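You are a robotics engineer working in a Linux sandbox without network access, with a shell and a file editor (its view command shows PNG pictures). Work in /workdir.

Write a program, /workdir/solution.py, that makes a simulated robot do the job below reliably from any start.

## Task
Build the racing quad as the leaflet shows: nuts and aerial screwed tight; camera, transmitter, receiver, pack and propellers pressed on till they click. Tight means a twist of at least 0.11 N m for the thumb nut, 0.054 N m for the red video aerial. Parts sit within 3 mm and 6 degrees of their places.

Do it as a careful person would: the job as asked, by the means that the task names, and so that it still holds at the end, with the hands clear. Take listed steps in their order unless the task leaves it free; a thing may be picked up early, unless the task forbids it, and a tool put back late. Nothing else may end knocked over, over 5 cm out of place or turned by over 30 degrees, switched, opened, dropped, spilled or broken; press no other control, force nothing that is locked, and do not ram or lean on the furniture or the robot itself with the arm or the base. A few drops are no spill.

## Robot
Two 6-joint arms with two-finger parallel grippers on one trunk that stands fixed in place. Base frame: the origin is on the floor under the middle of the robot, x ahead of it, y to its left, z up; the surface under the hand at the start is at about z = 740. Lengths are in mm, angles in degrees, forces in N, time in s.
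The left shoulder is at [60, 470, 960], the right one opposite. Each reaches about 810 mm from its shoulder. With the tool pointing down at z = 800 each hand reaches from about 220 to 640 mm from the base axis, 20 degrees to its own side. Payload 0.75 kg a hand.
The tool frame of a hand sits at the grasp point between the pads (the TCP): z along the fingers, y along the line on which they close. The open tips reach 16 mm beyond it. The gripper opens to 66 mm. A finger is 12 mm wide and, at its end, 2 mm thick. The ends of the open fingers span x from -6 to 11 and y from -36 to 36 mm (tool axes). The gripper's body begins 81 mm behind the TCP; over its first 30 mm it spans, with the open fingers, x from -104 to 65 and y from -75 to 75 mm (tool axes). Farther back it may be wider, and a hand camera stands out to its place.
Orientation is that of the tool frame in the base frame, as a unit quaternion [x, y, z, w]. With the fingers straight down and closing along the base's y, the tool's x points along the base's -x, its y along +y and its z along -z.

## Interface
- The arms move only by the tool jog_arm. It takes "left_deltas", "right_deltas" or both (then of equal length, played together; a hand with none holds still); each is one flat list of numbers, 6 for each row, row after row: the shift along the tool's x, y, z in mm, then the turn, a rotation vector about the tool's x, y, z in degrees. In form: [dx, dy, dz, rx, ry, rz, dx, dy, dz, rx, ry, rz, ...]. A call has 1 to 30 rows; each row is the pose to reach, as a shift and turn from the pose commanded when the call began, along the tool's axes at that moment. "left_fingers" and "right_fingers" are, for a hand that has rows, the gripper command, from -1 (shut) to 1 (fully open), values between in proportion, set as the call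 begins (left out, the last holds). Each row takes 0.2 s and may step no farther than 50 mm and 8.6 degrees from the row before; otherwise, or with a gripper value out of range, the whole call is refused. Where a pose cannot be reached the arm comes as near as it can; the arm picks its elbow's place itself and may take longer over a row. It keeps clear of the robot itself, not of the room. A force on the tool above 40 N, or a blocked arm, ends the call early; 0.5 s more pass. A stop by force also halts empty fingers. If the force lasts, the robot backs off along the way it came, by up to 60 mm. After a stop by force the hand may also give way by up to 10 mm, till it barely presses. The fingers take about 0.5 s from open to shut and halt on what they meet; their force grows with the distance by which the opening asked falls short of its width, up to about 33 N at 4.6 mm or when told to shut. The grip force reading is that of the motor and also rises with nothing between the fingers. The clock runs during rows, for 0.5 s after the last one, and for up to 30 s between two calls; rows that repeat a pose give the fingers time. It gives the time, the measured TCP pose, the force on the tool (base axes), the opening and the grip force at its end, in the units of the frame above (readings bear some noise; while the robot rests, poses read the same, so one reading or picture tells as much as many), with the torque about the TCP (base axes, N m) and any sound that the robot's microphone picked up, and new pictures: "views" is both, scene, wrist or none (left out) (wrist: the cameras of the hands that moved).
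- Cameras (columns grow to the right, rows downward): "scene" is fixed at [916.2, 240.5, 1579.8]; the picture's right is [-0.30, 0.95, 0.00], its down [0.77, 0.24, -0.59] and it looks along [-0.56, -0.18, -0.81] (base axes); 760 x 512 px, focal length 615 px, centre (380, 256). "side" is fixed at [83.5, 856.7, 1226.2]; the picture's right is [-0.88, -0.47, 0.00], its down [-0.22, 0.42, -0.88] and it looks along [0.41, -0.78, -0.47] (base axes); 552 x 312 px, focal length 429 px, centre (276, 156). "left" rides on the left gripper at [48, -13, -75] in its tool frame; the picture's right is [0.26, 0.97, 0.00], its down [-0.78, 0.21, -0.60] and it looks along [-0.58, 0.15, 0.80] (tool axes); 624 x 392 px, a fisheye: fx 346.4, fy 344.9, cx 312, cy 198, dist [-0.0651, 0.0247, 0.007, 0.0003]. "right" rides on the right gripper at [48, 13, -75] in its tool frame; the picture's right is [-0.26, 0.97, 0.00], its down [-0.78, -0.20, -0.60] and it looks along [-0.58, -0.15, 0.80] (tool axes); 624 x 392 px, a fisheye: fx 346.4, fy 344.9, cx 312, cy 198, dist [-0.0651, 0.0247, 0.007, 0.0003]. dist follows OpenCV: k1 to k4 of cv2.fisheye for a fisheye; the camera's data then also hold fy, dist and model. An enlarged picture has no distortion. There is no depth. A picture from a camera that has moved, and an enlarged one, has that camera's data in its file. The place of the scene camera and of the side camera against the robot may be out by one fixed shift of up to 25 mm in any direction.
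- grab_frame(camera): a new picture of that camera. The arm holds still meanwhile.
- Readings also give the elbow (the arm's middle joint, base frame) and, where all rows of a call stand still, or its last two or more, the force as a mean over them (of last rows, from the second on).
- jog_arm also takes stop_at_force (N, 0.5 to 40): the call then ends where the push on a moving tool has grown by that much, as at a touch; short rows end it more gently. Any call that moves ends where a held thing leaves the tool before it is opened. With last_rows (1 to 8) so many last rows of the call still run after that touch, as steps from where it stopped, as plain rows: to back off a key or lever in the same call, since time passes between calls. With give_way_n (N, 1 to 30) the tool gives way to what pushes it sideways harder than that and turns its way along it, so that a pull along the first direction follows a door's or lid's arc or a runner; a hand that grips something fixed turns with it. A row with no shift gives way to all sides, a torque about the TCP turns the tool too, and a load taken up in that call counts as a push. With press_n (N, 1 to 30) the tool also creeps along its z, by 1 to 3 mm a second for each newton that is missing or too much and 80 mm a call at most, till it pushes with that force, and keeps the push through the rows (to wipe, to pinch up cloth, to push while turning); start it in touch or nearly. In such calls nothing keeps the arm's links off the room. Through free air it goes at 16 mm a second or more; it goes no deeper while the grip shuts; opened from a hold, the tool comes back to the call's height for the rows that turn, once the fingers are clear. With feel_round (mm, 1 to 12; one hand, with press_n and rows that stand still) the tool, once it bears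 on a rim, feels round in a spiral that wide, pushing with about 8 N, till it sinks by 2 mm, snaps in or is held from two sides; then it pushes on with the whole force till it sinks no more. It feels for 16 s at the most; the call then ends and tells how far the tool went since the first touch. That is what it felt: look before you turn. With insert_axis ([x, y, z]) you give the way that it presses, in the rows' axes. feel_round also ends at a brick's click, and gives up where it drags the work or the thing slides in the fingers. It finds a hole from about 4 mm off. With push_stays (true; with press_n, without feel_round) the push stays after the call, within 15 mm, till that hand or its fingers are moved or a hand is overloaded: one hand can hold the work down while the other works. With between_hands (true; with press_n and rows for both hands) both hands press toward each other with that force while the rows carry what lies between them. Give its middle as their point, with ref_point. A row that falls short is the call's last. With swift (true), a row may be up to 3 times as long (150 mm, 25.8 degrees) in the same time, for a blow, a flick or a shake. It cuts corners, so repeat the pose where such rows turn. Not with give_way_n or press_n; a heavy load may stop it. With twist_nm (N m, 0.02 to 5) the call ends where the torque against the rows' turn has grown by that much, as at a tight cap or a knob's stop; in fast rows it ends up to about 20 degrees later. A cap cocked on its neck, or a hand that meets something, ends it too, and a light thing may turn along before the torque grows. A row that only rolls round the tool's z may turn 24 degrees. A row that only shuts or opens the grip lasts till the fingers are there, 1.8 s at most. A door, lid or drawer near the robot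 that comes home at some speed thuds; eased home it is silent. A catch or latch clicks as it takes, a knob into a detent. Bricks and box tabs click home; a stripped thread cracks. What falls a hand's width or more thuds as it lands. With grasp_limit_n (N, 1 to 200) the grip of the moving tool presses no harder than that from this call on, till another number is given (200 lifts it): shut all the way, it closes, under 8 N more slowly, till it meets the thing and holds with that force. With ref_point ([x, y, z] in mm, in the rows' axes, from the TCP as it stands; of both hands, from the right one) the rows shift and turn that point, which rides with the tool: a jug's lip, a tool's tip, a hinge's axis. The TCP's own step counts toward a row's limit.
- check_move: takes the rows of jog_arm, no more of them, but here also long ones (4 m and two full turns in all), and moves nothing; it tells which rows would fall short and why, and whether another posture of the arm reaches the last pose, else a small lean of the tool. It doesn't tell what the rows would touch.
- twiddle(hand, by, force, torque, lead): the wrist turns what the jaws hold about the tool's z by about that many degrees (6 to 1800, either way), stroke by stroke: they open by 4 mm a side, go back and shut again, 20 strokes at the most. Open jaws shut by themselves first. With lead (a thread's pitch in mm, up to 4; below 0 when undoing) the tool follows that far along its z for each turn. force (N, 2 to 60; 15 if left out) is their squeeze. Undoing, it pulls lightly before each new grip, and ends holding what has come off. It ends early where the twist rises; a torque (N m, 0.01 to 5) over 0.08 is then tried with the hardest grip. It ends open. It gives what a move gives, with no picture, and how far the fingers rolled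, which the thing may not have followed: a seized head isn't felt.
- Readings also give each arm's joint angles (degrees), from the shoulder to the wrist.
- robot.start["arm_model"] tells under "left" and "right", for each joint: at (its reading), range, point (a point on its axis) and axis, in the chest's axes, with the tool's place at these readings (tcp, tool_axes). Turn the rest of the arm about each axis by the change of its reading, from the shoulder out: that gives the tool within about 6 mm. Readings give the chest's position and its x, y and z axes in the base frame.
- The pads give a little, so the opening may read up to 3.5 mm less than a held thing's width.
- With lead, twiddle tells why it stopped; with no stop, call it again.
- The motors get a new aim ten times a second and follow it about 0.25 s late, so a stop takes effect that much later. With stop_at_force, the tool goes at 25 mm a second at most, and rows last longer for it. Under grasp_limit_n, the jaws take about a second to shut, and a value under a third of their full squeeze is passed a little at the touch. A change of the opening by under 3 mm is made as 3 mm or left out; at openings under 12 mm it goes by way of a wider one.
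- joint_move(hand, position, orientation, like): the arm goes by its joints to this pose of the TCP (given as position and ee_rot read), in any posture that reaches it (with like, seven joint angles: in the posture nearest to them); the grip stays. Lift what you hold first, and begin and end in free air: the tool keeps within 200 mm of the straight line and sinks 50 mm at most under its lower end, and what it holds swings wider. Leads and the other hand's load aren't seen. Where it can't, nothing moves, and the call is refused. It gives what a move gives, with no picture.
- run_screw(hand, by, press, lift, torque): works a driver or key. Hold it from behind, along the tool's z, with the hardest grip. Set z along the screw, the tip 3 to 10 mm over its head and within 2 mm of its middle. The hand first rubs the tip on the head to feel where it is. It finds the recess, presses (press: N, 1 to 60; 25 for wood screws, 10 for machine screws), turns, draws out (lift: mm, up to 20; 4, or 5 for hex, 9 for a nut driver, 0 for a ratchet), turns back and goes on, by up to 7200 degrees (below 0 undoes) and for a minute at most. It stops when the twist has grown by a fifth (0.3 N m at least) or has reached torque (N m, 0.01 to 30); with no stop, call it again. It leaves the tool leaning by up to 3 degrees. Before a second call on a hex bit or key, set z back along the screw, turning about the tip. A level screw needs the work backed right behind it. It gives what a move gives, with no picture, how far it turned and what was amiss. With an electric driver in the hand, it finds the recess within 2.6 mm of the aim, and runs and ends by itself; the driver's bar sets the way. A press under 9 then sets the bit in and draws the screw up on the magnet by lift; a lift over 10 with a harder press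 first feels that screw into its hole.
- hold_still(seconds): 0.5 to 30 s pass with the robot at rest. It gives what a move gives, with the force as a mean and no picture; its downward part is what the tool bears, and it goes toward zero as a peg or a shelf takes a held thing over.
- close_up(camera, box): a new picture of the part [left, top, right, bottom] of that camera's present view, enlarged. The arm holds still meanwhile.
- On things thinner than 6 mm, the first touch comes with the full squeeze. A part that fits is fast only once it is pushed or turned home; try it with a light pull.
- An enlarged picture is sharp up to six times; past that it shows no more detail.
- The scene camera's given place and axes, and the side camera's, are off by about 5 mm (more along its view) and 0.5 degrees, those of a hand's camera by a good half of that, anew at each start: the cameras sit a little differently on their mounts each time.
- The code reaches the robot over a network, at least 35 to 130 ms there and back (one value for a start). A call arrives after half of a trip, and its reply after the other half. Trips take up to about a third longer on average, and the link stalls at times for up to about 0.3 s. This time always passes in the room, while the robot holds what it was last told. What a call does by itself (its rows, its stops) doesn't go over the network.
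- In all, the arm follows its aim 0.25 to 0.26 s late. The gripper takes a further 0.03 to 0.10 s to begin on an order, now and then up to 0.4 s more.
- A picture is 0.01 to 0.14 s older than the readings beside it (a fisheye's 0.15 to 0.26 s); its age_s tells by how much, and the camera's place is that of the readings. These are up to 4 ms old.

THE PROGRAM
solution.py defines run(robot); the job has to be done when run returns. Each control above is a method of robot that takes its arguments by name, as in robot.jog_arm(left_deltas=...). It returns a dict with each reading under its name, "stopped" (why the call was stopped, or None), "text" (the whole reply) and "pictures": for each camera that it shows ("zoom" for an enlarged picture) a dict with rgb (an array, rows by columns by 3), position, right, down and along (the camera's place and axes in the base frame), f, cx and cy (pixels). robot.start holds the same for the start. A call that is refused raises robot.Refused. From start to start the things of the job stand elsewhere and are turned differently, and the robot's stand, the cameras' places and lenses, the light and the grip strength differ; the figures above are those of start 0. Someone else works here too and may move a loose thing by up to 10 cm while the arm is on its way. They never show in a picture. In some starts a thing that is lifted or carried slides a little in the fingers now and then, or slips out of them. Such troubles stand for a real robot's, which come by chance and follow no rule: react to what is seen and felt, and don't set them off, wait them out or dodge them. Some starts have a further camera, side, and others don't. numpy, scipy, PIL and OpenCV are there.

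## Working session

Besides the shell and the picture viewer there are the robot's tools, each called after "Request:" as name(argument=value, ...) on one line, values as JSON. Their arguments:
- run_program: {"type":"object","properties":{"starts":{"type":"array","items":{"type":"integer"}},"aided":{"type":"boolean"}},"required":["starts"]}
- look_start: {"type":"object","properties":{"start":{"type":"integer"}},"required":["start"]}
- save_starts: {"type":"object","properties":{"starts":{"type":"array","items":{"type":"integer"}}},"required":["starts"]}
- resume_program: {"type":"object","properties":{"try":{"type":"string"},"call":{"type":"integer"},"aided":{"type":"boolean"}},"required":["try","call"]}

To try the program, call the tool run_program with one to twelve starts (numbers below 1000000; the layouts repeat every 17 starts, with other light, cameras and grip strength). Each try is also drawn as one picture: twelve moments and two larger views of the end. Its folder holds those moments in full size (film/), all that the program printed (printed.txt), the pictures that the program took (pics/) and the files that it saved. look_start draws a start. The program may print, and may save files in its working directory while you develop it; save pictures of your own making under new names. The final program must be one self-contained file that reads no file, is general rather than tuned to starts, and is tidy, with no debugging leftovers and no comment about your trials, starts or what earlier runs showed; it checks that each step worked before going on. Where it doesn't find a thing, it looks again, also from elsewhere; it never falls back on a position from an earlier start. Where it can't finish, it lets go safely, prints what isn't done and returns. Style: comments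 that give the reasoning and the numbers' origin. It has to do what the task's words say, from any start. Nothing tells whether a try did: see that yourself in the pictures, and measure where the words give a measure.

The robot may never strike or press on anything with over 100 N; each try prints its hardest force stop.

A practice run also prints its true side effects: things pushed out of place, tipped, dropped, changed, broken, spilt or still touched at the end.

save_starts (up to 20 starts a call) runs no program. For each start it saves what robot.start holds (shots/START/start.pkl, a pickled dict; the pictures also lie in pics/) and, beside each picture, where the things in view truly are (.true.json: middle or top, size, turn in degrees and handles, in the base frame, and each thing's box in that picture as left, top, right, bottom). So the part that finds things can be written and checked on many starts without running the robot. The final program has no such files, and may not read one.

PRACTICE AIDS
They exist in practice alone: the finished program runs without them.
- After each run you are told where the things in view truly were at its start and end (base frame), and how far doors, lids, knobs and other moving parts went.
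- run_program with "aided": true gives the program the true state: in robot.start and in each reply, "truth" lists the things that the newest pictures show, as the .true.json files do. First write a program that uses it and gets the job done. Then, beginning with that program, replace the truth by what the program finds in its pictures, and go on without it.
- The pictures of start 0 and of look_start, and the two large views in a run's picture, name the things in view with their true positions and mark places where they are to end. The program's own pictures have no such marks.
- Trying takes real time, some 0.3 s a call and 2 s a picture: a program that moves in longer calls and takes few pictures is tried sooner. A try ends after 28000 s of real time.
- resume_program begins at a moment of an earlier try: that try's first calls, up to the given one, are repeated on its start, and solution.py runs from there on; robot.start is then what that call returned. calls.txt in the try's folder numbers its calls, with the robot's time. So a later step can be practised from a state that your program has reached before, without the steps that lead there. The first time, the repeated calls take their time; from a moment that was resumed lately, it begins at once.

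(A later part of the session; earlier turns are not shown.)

```bash
cd /workdir; wc -l src/*.py; ls runs | tail -8; ls dev exp
```

```text
[ctx7] exp/e20.py = partial batches by layout (starts 0..16 only); dev/t_fix.py offline stroke/push test; dev/memlog.sh -> /tmp/mem.log
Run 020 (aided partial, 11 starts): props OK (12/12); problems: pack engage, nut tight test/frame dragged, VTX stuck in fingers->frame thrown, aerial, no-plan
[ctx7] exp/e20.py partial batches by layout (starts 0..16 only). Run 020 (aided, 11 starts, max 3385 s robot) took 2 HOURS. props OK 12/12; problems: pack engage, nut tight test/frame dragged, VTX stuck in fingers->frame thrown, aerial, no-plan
   126 src/a_geom.py
   195 src/b_shape.py
   139 src/c_models.py
   280 src/d_vision.py
   115 src/e_grid.py
   146 src/f_kinematics.py
   250 src/g_arm.py
   326 src/h_find.py
    70 src/i_kit.py
   186 src/j_bench.py
   125 src/k_plan.py
   287 src/l_look.py
   249 src/m_handle.py
   155 src/mm_fix.py
   147 src/n_build.py
  2796 total
020_start13
020_start15
020_start2
020_start3
020_start5
020_start6
020_start7
020_start9
dev:
base0.py
base1.py
both.sh
c_models_guess.py
cal0.pkl
cal0.py
cal1.py
ck.py
dims.py
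ed.py
fake.py
found
grid0.py
hand0.py
hand1.py
id.py
idlib.py
kin0.py
lib.py
logwrap.py
memlog.sh
ortho.py
prep.py
ruler.py
show.py
slips.py
surveys.pkl
t_bare.py
t_cal.py
t_cal2.py
t_eng.py
t_find.py
t_fix.py
t_lag.py
t_miss.py
t_plan.py
t_small.py
t_turn.py
views0.pkl
views0.py
views3.pkl
views3.py

exp:
e13.py
e13b.py
e16.py
e17.py
e20.py
```

```bash
cd /workdir; cat src/g_arm.py src/i_kit.py
```

```text
# ============================================================================
# Moving an arm and looking with its camera.
# ============================================================================
OPEN = 66.0


class Arm:
    """One arm.  Paths are lists of joint readings; poses are true poses of the tool."""

    # Every joint comes to its last stop the same way round, so friction leaves it
    # short by a like amount each time.  The run-up lifts the tool some 30 mm.
    RUN_UP = np.array([-0.7, -2.5, -1.3, 1.5, 3.0, 1.5])
    STIFFNESS = np.array([330, 330, 330, 150, 150, 150])    # N m a radian, from pressing on the bench
    RUN_IN = (1, 1, 0.7, 0.5, 0.35, 0.22, 0.12, 0.06, 0.02, 0, 0)

    def __init__(self, robot, side):
        self.robot, self.side = robot, side
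        self.sign = 1 if side == "left" else -1
        start = robot.start
        self.shoulder = np.add(start["arm_model"][side]["point"][1], start["chest position"])
        self.clicks = 0                 # clips heard to take, less those heard to let go
        self.read(start)
        self.aim, self.lag = self.q.copy(), np.zeros(6)
        self.way = np.zeros(6)
        # How far each joint trails its aim (degrees) going up in angle, and going down.
        self.trail = np.array([[-0.14, -0.42, -0.4, -0.2, -0.2, -0.2], [0.12, 1.3, 0.4, 0.2, 0.25, 0.15]])
        self.short = np.array([0.16, 0.37, 0.31, 0.14, 0.17, 0.03])     # the same at the end of a slow run
        self.lens = {k: v for k, v in start["pictures"][side].items() if k != "rgb"}
        axes = Rotation.from_matrix(np.array([self.lens[k] for k in ("right", "down", "along")]).T)
        mount = inv(chain(self.q)[0]) @ pose(axes.as_matrix(), self.lens["position"] - self.shoulder)
        self.calibration = Calibration(self.shoulder, mount)
        self.patch, self.patched_at = np.zeros(6), EYE
        self.grey = None
        self.held, self.held_width, self.in_hand, self.weighed = None, 0.0, EYE, 0.0

    def read(self, reply):
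        """The tool's pose is read more finely than the joints, so it sharpens their angles."""
        side = self.side
        q = np.delete(reply[side + "_joint angles"], 2) * np.where([1, 0, 0, 1, 0, 1], -self.sign, 1)
        read = pose(Rotation.from_quat(reply[side + "_ee_rot"]).as_matrix(),
                    reply[side + "_position"] - self.shoulder)
        J, trust = jacobian(q), belief(0.04, 0.06)
        self.q = q + np.linalg.solve(J.T @ trust @ J + np.eye(6) / 0.03 ** 2,
                                     J.T @ trust @ gap(read, chain(q)[0]))
        self.reply, self.width = reply, reply[side + "_grip_width"]
        self.force = np.array(reply.get(side + "_mean force", reply[side + "_ft_force"]), float)
        # Only the last joint is nearly free of friction, so only the torque about its axis is of use.
        self.twist = float(read[:3, 2] @ reply[side + "_torque"])
        self.listen(reply)

    def listen(self, reply):
        heard = str(reply.get("heard"))
        self.clicks += heard.count("snap") + heard.count("click") - heard.count("pop")

    # ------------------------------------------------------------ true poses
    @property
    def mount(self):
        return self.calibration.mount

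    def _patch(self, T):
        """The newest fix mends the calibration, the less the farther from where it was made."""
        way = gap(T, self.patched_at)
        share = np.exp(-(norm(way[3:]) / 150) ** 2 - (norm(way[:3]) / 0.6) ** 2)
        centre = self.patched_at[:3, 3]
        return shift(share * self.patch[3:]) @ about(centre, exp_rot(share * self.patch[:3]))

    def tool_at(self, q):
        T = self.calibration.tool(q)
        return self._patch(T) @ T

    @property
    def tool(self):
        return self.tool_at(self.q)

    def joints(self, T, near=None):
        """The readings for a pose, or for an array of poses near one."""
        return self.calibration.joints(inv(self._patch(T if near is None else near)) @ T)

    def truly(self, camera):
        """Take this as where the camera truly is now."""
        self.patched_at = self.calibration.tool(self.q)
        self.patch = gap(camera @ inv(self.mount), self.patched_at)

    # ---------------------------------------------------------------- moving
    def send(self, aims, **options):
        """Play these joint aims as rows.  False if the robot stopped on the way."""
        if not np.isfinite(aims).all():
            return False
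        rows, last = [], self.aim
        for aim in aims:
            step = gap(*chain(np.array([aim, last]))[0])
            count = int(max(norm(step[3:]) / 44, np.degrees(norm(step[:3])) / 7.5, np.abs(aim - last).max() / 12)) + 1
            rows += [last + (aim - last) * (k + 1) / count for k in range(count)]
            last = aim
        for part in np.array_split(np.array(rows), -(-len(rows) // 30)):
            steps = inv(chain(self.aim)[0]) @ chain(part)[0]
            deltas = np.c_[steps[:, :3, 3], np.degrees(log_rot(steps[:, :3, :3]))]
            self.read(self.robot.jog_arm(**{self.side + "_deltas": deltas.ravel().tolist()}, **options))
            self.aim = part[-1]
            if self.reply["stopped"]:
                # A stop makes the pose reached the pose commanded.
                self.aim, self.lag, self.way = self.q.copy(), np.zeros(6), np.zeros(6)
                return False
        return True

    def _trail(self, q, way):
        """The shoulder's friction grows with its load, which is 6 N m halfway out."""
        load = np.ones(6)
        load[1] = max(weights_on(q)[1], 1.5) / 6
        return np.where(way > 0, self.trail[0], self.trail[1] * load), load

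    def follow(self, path, pace=38.0, rest=2, **options):
        """Go along a path at up to 'pace' mm a row, easing in and out; what is out of reach is left off.

        Where a joint turns round, its aim first jumps across the band in which it sticks.
        """
        path = np.array([self.q, *(q for q in path if leeway(q) > -3)])
        if len(path) == 1:
            return False
        steps = np.diff(path, axis=0)
        middles = np.einsum("nij,nj->ni", jacobian(path[:-1] + steps / 2), steps)
        lengths = np.maximum(np.linalg.norm(middles[:, 3:], axis=1),
                             np.maximum(300 * np.linalg.norm(middles[:, :3], axis=1), 3 * np.abs(steps).max(1)))
        marks = np.r_[0, np.cumsum(lengths + 1e-6)]
        aims, gone, speed, last = [], 0.0, 0.0, self.q
        self.lag = self.q - self.aim
        while gone < marks[-1]:
            speed = min(pace, 1.6 * speed + 0.2 * pace, 0.55 * (marks[-1] - gone) + 0.8)
            gone = min(gone + speed, marks[-1])
            q = np.array([np.interp(gone, marks, column) for column in path.T])
            ahead = np.array([np.interp(gone + 4, marks, column) for column in path.T]) - last
            moving = np.abs(ahead) > 0.12
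            turned = moving & (np.sign(ahead) != self.way)
            self.way = np.where(moving, np.sign(ahead), self.way)
            renew = turned | moving & (gone > 25)
            self.lag = np.where(renew, self._trail(q, self.way)[0], self.lag)
            aims.append(q - self.lag)
            last = q
        went = self.send(aims + aims[-1:] * rest, **options)
        if went and marks[-1] > 60:
            trail, load = self._trail(self.q, self.way)
            tail = path[-1] - np.array([np.interp(marks[-1] - 30, marks, column) for column in path.T])
            miss = np.clip(self.q - self.aim - trail, -0.5, 0.5) * (tail * self.way > 0.6)
            self.trail += 0.2 * miss * np.array([self.way > 0, (self.way < 0) / load])
        return went

    def line(self, T):
        """The path that takes the tool straight to a pose."""
        here = self.tool
        step = gap(T, here)
        count = int(max(norm(step[3:]) / 12, np.degrees(norm(step[:3])) / 5)) + 1
        return [self.joints(between(here, T, (k + 1) / count)) for k in range(count)]

    def run_up(self, q, point):
        """A step of all the joints, each well beyond its friction, that lifts a point of the tool straight up."""
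        J = jacobian(q, apply(chain(q)[0], point))[3:5]
        free, tries = [0, 3, 4], []
        for signs in itertools.product((1, -1), repeat=3):
            step = self.RUN_UP.copy()
            step[free] *= signs
            A = J[:, free] * np.abs(step[free])
            change = -A.T @ np.linalg.solve(A @ A.T + 0.3 * np.eye(2), J @ step)
            step[free] += change * np.abs(step[free])
            small = np.maximum(0.7 - np.abs(step / self.RUN_UP), 0).sum()
            tries.append((0.3 * norm(change) + norm(J @ step) + 8 * small - 0.1 * sum(signs), step))
        return min(tries, key=lambda one: one[0])[1]

    def above(self, T, point):
        """The joint angles from which the run to this pose begins."""
        goal = self.joints(T)
        return goal + self.run_up(goal, point) if leeway(goal) > 0 else goal

    def settle(self, T, point, within=0.5, tries=6):
        """Bring a point of the tool to its place, with run-ups till it is near enough."""
        goal = self.joints(T)
        if leeway(goal) < 0:
            return False
        step = self.run_up(goal, point)
        for k in range(tries):
            if (self.q - goal)[1] > 0.6 * step[1] and not self.follow([goal + step], 16, 0):
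                return False
            self.way = -np.sign(step)
            aim = goal + self.way * self.short
            if not self.send([aim + share * step for share in self.RUN_IN]):
                return False
            miss = apply(self.tool, point) - apply(T, point)
            if miss[2] > 3.5:
                return False
            self.lag = goal - aim
            self.short -= 0.35 * self.way * np.clip(self.q - goal, -0.6, 0.6)
            if norm(miss[:2]) < within * (1 + 0.2 * k) and abs(miss[2]) < max(within, 1.5 - within):
                break
        return True

    def creep(self, step, pace=2.0, **options):
        """Shift the aim without regard to where the arm is, so that no joint is kicked."""
        here, count = self.tool, int(norm(step) / pace) + 2
        start = self.joints(here)
        return self.send([self.aim + self.joints(shift(step * min(k + 1, count) / count) @ here) - start
                          for k in range(count + 1)], **options)

    def flex(self, force, point, q=None):
        """How far the aims must lead the joints for a point of the tool to push with this force."""
        q = self.q if q is None else q
        torques = np.degrees(jacobian(q, apply(chain(q)[0], point))[3:].T @ force) / 1000
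        return np.degrees(torques / self.STIFFNESS)

    def swing(self, path, point, push=0.0, mend=0.0):
        """Go evenly along a path, a row for each pose, pushing down on the way.

        'mend' is added to the aims by and by.  Joints that hardly move are left stuck where they are.
        """
        aims = []
        for k, (last, q) in enumerate(zip(path, path[1:])):
            moving = np.abs(q - last) > 0.05
            self.way = np.where(moving, np.sign(q - last), self.way)
            self.lag = np.where(moving, self._trail(q, self.way)[0], self.lag)
            slack = q - self.lag + mend * (k + 1) / (len(path) - 1)
            aims.append(slack + self.flex(-push * Z, point, q))
        return self.send(aims + [slack])

    def rise(self, height, **options):
        """Go straight up, gently at first."""
        return self.follow(self.line(shift(0, 0, height) @ self.tool), 12, **options)

    def fingers(self, width, **options):
        command = float(np.clip(2 * width / OPEN - 1, -1, 1))
        return self.send([self.aim] * 3, **{self.side + "_fingers": command}, **options)

    # --------------------------------------------------------------- looking
    def zoom(self, target=None, radius=60.0):
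        """An enlarged picture of a ball round the target, or of the whole middle of the view."""
        camera, lens = self.tool @ self.mount, self.lens
        size, centre, half = np.array([624, 392]), np.array([312, 196]), 196
        if target is not None:
            local = apply(inv(camera), target)
            off = np.arctan2(norm(local[:2]), local[2])
            centre = (lens["cx"], lens["cy"]) + lens["f"] * off * (1 + lens["dist"][0] * off ** 2) * unit(local[:2])
            half = int(np.clip(lens["f"] * np.arctan2(radius, norm(local)), 55, 196))
        corner = np.clip(centre - half, 0, size - 2 * half).astype(int)
        box = np.r_[corner, corner + 2 * half].tolist()
        reply = self.robot.close_up(camera=self.side, box=box)
        self.listen(reply)
        picture = Picture(reply["pictures"]["zoom"], camera, self.grey)
        self.grey = picture.grey
        picture.q, picture.width = self.q, self.width
        picture.blockers = [(FINGERS[side], inv(self.mount) @ shift(0, side * self.width / 2, 0), 1.0) for side in (-1, 1)]
        return picture


# ============================================================================
# The parts, and where each may be gripped.
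# ============================================================================
FINGERS = {side: finger(side) for side in (-1, 1)}
PAD = np.array([2.5, 0, 12.0])          # the middle of what touches: 4 mm behind the tips, in the tool's frame


class Grips:
    """All the ways to hold a shape: poses of the tool in the shape's frame, widths and costs.

    A row names the middle between two faces, their axis, their distance and a cost.
    The axis None stands for every diameter of something that is round about z.
    Each grip comes once more 2 mm shallower, for where the tips would meet the ground.
    """

    STEP = 10

    def __init__(self, shape, rows):
        tools, extras = [], []
        for (centre, axis, width, cost), shallow in itertools.product(rows, (0, 1)):
            for y in spin(2, np.arange(10 * shallow, 360, 20)) @ Y if axis is None else (axis, -axis):
                z = np.array([rot(y, a) @ (X if y[2] else Z) for a in range(5 * shallow, 360, self.STEP)])
                R = np.stack([np.cross(y, z), np.tile(y, (len(z), 1)), z], -1)
                tools.append(pose(R, centre - R @ (PAD + 2 * shallow * Z)))
                extras += [(width, cost + 0.6 * shallow)] * len(z)
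        self.tools, (self.widths, self.costs) = np.concatenate(tools), np.array(extras, float).T
        points = np.r_[shape.face_points[:250], shape.vertices]
        self.costs[self._pinched(apply(inv(self.tools), points), self.widths[:, None])] = np.inf

    @staticmethod
    def _pinched(points, widths):
        """Whether the fingers would close on something other than the faces, or the body meet the part."""
        x, y, z = np.moveaxis(points, -1, 0)
        cuts = np.array(FINGER_CUTS[::-1]).T
        x0, x1, y0 = (np.interp(z, cuts[0], column) for column in cuts[1:4])
        return ((z < 17) & (x > x0 - 1) & (x < x1 + 1) & (np.abs(y) - widths / 2 > y0 + 1.2) | (z < -55)).any(1)

    def rolled(self, steps):
        """For each grip, the index of the one that comes in so many steps farther round its axis."""
        count, index = 360 // self.STEP, np.arange(len(self.tools))
        return index - index % count + (index + steps) % count


BASE = Kind("base plate", base_plate(), "red", (0, 0, -3))
MOTOR_ARM = Kind("motor arm", motor_arm(), "red", (80, 0, 9), grips=[
    ((36, 0, 3), Y, 13.1, 0), ((62, 0, 3), Y, 13.1, 0.2), ((72, 0, 3), Y, 13.1, 0.4),
    ((MOTOR, 0, 16), None, 24.1, 1.5), ((62, 0, 3), Z, 6.5, 2)])
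CONTROLLER = Kind("speed controller", speed_controller(), "green", (2, 0, 4.5), grips=[
    ((0, 0, 6), Y, 42, 0), ((6, 0, 5.5), X, 54, 1.5)])
FLIGHT = Kind("flight controller", flight_controller(), "blue", (0, 0, 4.5), grips=[
    ((0, 0, 6), Y, 42.2, 0), ((0, 0, 5.5), X, 42, 1.5)])
CAMERA = Kind("camera", nose_camera(), "red", (-1, 0, 12), grips=[
    ((0, 0, 18), Y, 19, 0), ((0, 0, 12), Y, 19, 0.1), ((-4.45, 0, 15), X, 27.9, 0.6), ((0, 0, 12), Z, 24, 0.3)])
TRANSMITTER = Kind("transmitter", transmitter(), "gold", (0.5, 0, 8), grips=[
    ((0, 0, 11), Y, 24, 0), ((0, 0, 11), X, 22.2, 0), ((0, 0, 8), Y, 24, 0.1), ((0, 0, 8), X, 22.2, 0.1),
    ((SOCKET, 0, 23.5), None, 5.8, 1.5)])
TOP = Kind("top plate", top_plate(), "orange", (0, 0, 2), grips=[
    ((4, 0, 9.5), Y, 41.2, 0), ((0, 0, 2), Y, 56.2, 1), ((-12, 0, 9.5), Y, 41.2, 0.5), ((20, 0, 9.5), Y, 41.2, 0.5)])
NUT = Kind("thumb nut", thumb_nut(), "gold", (0, 0, 5.525), 0, True, grips=[((0, 0, 6.8), None, 13.8, 0)], least=0.57)
PACK = Kind("pack", race_pack(), "yellow", (0.5, 0, 13), grips=[
    ((0, 0, 18), Y, 34, 0), ((-16, 0, 18), Y, 34, 1), ((16, 0, 18), Y, 34, 1), ((0, 0, 13), Y, 34, 0.3),
    ((0, 0, 13), Z, 26, 0.3)])
RECEIVER = Kind("receiver", receiver(), "cream", (0, 0, 6), 4, grips=[((0, 0, 8), X, 22, 0), ((0, 0, 8), Y, 22, 0)])
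AERIAL = Kind("aerial", aerial(), "red", (0, 0, 36), 0, grips=[((0, 0, 63), None, 18, 0)])
PURPLE, GREEN = (Kind(colour + " propeller", propeller(colour, pitch), colour, (0, 0, 4.45), 2, True,
                      grips=[((0, 0, 6.3), X, 12.8, 0)]) for colour, pitch in (("purple", -21), ("green", 21)))
KIT = [TOP, PACK, AERIAL, FLIGHT, CONTROLLER, CAMERA, TRANSMITTER, RECEIVER] + 2 * [PURPLE, GREEN] \
    + 4 * [MOTOR_ARM, NUT]
```

```bash
cd /workdir; cat src/m_handle.py
```

```text
# ============================================================================
# Taking parts up, setting them down and putting them on their seats.
# ============================================================================
class Seat:
    """Where a part goes on its host, and how it is fixed there: 'lay', 'click' or 'screw'.

    The host is the part on another seat.  The part first meets its pins or guides 'entry' mm above its
    place, and merely laid on them it 'rests' so high.  'keys' are the points of its foot that have to meet them.
    """

    def __init__(self, kind, under, at, way, entry, rests=0.0, keys=((0, 0, 0),)):
        self.name, self.kind, self.under, self.at = kind.name, kind, under, at
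        self.way, self.entry, self.rests, self.keys = way, entry, rests, np.array(keys, float)
        self.part, self.done = None, False

    @property
    def host(self):
        return self.under.part

    def goals(self):
        """Every pose in which the part is right; one that is free to turn comes in steps of 20 degrees."""
        turns = 18 if self.kind in (PURPLE, GREEN, NUT, AERIAL) else self.kind.turns
        ways = pose(spin(2, np.arange(turns) * 360 / turns))
        if self.kind is NUT:
            ways = np.concatenate([ways, ways @ NUT.likes[1]])
        return self.host.T @ self.at @ ways

    def nearest(self, T):
        return min(self.goals(), key=lambda goal: turn_of(inv(goal) @ T))

    def misses(self, T, goal):
        """How far each key is from its place, in the host's axes; a round part's turn does not count."""
        return (apply(T, self.keys) - apply(goal, self.keys)) @ self.host.T[:3, :3]

    def holds(self, T):
        """Whether a part in this pose is on its pins or in its guides, with a margin to the task's 3 mm and 6 degrees."""
        goal = self.nearest(T)
        misses = self.misses(T, goal)
        misses[:, 2] -= np.clip(misses[:, 2], 0, self.rests)
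        return np.abs(misses).max() < 1.8 and angle(T[:3, 2], goal[:3, 2]) < (4 if self.way == "lay" else 8)


class Hands(Lookout):
    """The skills of the hands."""

    def holding(self, arm):
        """The pads give, so the opening reads up to 3.5 mm less than the part is wide."""
        return -4.6 < arm.width - arm.held_width < 3

    def weigh(self, arm, picture, doubt=1.0):
        """Measure how the held part sits in the hand.  False if the picture does not show it there."""
        thing, tool = arm.held, picture.camera @ inv(arm.mount)
        others = nearby(thing.shape, tool @ arm.in_hand, self.bench.others(thing))

        def fitted(in_hand, scale):
            T = tool @ in_hand
            # The pads fix it across the fingers; along them it may slide, and it may turn between them.
            covariance = np.linalg.inv(belief(np.array([1, 2, 1]) * scale, np.array([0.8, 0.3, 0.8]) * scale, tool[:3, :3]))
            prior = np.linalg.inv(widened(covariance, apply(T, thing.shape.centre) - apply(tool, PAD)))
            return fit(thing.shape, T, [picture], prior, min(2.5 * scale, 6), others, 900)

        found = fitted(arm.in_hand, doubt)
        if found.quality < max(0.5, arm.weighed - 0.2):
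            # It may have swung round between the pads, or slid along them; but that has to explain much more.
            swings = [about(PAD, rot(Y, turn)) for turn in range(-48, 49, 8)]
            slides = [shift(x, 0, z) for x in (-6, 0, 6) for z in (-5, 0, 5)]
            start, least, length = arm.in_hand, found.quality + 0.12, 0.6 * found.length
            for moves in (swings, slides, swings[4:9]):
                best = max((fitted(move @ start, 2.5) for move in moves), key=lambda one: one.quality * (one.length > length))
                start = inv(tool) @ best.T
                if best.quality > least and best.length > length:
                    found, least = best, best.quality
                if found.quality > 0.65:
                    break
        arm.weighed = found.quality
        if found.quality > 0.3:
            arm.in_hand = inv(tool) @ found.T
        note(what='weigh', q=found.quality, n=picture.n, T=found.T, kind=thing.kind.name, in_hand=arm.in_hand)
        return found.quality > 0.3

    def snap_held(self, arm, seat=None, doubt=1.0, free=True):
        """A picture of the held part, and of its seat if it is near."""
        T, shape = arm.tool @ arm.in_hand, arm.held.shape
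        middle = apply(T, shape.centre if seat is None else (shape.centre + seat.keys[0]) / 2)
        picture = self.snap(arm, middle, max(shape.radius + 15, 60), seat and seat.host, free)
        return self.holding(arm) and self.weigh(arm, picture, doubt)

    def release(self, arm):
        """Open, no wider than there is room, and go straight up."""
        thing = arm.held
        thing.T = arm.tool @ arm.in_hand
        arm.fingers(self.bench.relief(thing).opening(arm.tool, max(arm.held_width, arm.width), 1.5))
        arm.held = None
        arm.rise(40)

    def pick(self, thing, plan):
        """Take a part up.  False if it has moved, or the fingers did not get it."""
        arm, grips = plan.arm, thing.kind.grips
        width, grip = grips.widths[plan.grip], grips.tools[plan.grip]
        tool = plan.start @ grip
        opening = self.bench.relief(thing).opening(tool, width + 0.6 * turn_of(inv(thing.T) @ plan.start), 3)
        if not self.travel(arm, arm.above(tool, PAD), opening):
            return False
        seen = self.snap(arm, thing.centre, max(thing.shape.radius + 15, 60), thing).host
        note(what='hover', q=seen.quality, off=gap(seen.T, thing.T))
        if seen.quality < 0.3:
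            return False
        if not arm.settle(tool, PAD, 0.9, 3):
            thing.failed.append(grip)
            arm.rise(40)
            return False
        arm.held, arm.held_width, arm.weighed = thing, width, 0.0
        arm.in_hand = inv(arm.tool) @ plan.start
        arm.in_hand[1, 3] = inv(grip)[1, 3]
        arm.fingers(0)
        note(what='grip', width=arm.width, expected=width)
        if not self.holding(arm):
            thing.failed.append(grip)
            arm.fingers(opening)
            arm.held = None
            arm.rise(40)
            return False
        self.bench.vacate(thing)
        arm.rise(35)
        self.snap_held(arm, doubt=2)
        return True

    def set_down(self, arm, tool):
        """Stand the held part on the mat, with the tool turned and placed about like this."""
        thing = arm.held
        for last in (False, True):
            T = shift(0, 0, MAT + 0.2 - apply(tool @ arm.in_hand, thing.shape.vertices)[:, 2].min()) @ tool
            T = shift(0, 0, max(0.3 - self.bench.relief(thing).finger_room(T[None], np.array([arm.width]))[0][0], 0)) @ T
            if last:
                arm.settle(T, PAD, 1.2, 1)
            elif not self.travel(arm, arm.above(T, PAD)) or not self.snap_held(arm):
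                return False
        self.release(arm)
        thing.T = thing.kind.settled(thing.T, MAT)
        return True

    def aim(self, arm, seat, goal, offset):
        """Bring the held part just over its pins, checking by pictures till it is right to half a millimetre."""
        hover = shift((seat.entry + 3) * seat.host.T[:3, 2] + offset) @ goal
        for k in range(5):
            if not arm.settle(hover @ inv(arm.in_hand), apply(arm.in_hand, seat.keys[0])) \
                    or not self.snap_held(arm, seat, 0.6):
                return False
            misses = seat.misses(arm.tool @ arm.in_hand, hover)
            note(what='aim', misses=misses, tries=k)
            if np.linalg.norm(misses[:, :2], axis=1).max() < 0.55 + 0.12 * k:
                break
        return True

    def height(self, arm, seat, goal):
        """How far the held part's highest key is above its place."""
        return seat.misses(arm.tool @ arm.in_hand, goal)[:, 2].max()

    def fits(self, arm, goal):
        """Whether the hand can bring the part there, as it now sits between the fingers."""
        tool = goal[None] @ inv(arm.in_hand)
        room = self.bench.relief(arm.held).finger_room(tool, np.array([arm.held_width]))[0][0]
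        return leeway(arm.joints(tool[0])) > 1 and room > -1

    def engage(self, arm, seat, goal):
        """Get the held part onto its pins.  After a miss it tries again, a little to one side."""
        up, key = seat.host.T[:3, 2], apply(arm.in_hand, seat.keys[0])
        low = max(seat.entry - 6, seat.rests)
        start = shift((seat.entry + 3) * up) @ goal @ inv(arm.in_hand)
        if not (self.fits(arm, goal) and self.travel(arm, arm.above(start, key)) and self.snap_held(arm, seat)):
            return False
        for attempt in range(7):
            offset = rot(Z, 137 * attempt) @ X * 0.4 * np.sqrt(max(attempt - 1, 0))
            if not self.aim(arm, seat, goal, offset):
                return False
            clicks = arm.clicks
            arm.creep(-up * (self.height(arm, seat, goal) - low + 1.5 * (low == seat.rests)))
            by_reading = self.height(arm, seat, goal)
            if not self.snap_held(arm, seat, 1.5, False):
                return False
            note(what='engage', misses=seat.misses(arm.tool @ arm.in_hand, goal), reading=by_reading, force=arm.force)
            if self.height(arm, seat, goal) < 0.55 * seat.entry + 0.45 * low or arm.clicks != clicks:
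                return True
            arm.rise(12)
        return False

    def press(self, arm, point):
        """Push straight down at a point of the tool, harder and harder, till something clicks.

        Push fits need up to 30 N, and the joints' friction takes a few more.
        """
        rest, last, clicks = arm.aim.copy(), 0.0, arm.clicks
        for force in (6, 12, 18, 24, 30, 35):
            arm.send([rest + arm.flex(-f * Z, point) for f in (*np.linspace(last, force, 5)[1:], force, force)])
            last = force
            note(what='press', force=force, read=arm.force, heard=arm.reply.get('heard'), at=apply(arm.tool, point))
            if arm.clicks > clicks or arm.reply["stopped"]:
                break
        if not arm.reply["stopped"]:
            arm.send([rest + arm.flex(-f * Z, point) for f in np.linspace(last, 0, 4)[1:]])

    def mount(self, arm, seat, goal):
        """Put the held part on its seat and let go.  False if it is still in the hand, or was lost."""
        clicks = arm.clicks
        if not self.engage(arm, seat, goal):
            return False
        for push in (0.5, 2, 4) if seat.way == "lay" else ():
            arm.creep(-seat.host.T[:3, 2] * (self.height(arm, seat, goal) + push), 2.5)
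            self.snap_held(arm, seat, 1.5, False)
            note(what='down', misses=seat.misses(arm.tool @ arm.in_hand, goal), force=arm.force)
            if self.height(arm, seat, goal) < 1.2:
                break
        if seat.way == "click" and arm.clicks <= clicks:
            self.press(arm, PAD)
        self.release(arm)
        return True

    def sight(self, seat):
        """Measure a seat's host afresh: the base plate has play in its jig, and each part on its pins."""
        host = seat.host
        pictures = self.look(apply(host.T, seat.at[:3, 3]), 75, 2, 170)
        others = nearby(host.shape, host.T, self.bench.others(host))
        found = fit(host.shape, host.T, pictures, belief((0.7, 0.7, 2), 1), 3, others, 900)
        if found.quality < 0.5:
            wider = fit(host.shape, host.T, pictures, belief((2, 2, 5), 4), 9, others, 900)
            found = wider if wider.quality > found.quality + 0.08 else found
        note(what='sight', q=found.quality, off=gap(found.T, host.T))
        if found.quality > 0.4:
            self.bench.move(host, found.T)
        return found.quality > 0.4

    def check(self, thing, seat):
        """Look at a part that was put on its seat.  True if it sits there."""
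        host, radius = seat.host, max(thing.shape.radius + 20, 70)
        goal = seat.nearest(thing.T)
        pictures = self.look(thing.centre, radius, 2, max(165, 2.2 * radius), host=host)
        others = nearby(thing.shape, goal, self.bench.others(thing))
        starts = (goal, thing.T) + (shift(0, 0, seat.rests) @ goal,) * (seat.way == "screw")
        found = max((fit(thing.shape, T, pictures, belief(3, 2), 3, others, 900) for T in starts),
                    key=lambda one: one.quality)
        note(what='check', q=found.quality, misses=seat.misses(found.T, goal), turn=turn_of(inv(goal) @ found.T), tilt=angle(found.T[:3, 2], goal[:3, 2]))
        on_host = inv(host.T) @ found.T
        seen = [picture.host.T for picture in pictures if picture.host.edges > 0.45]
        if seen:
            self.bench.move(host, between(seen[0], seen[-1], 0.5))
        thing.T = host.T @ on_host
        return found.quality > 0.35 and seat.holds(thing.T)
```

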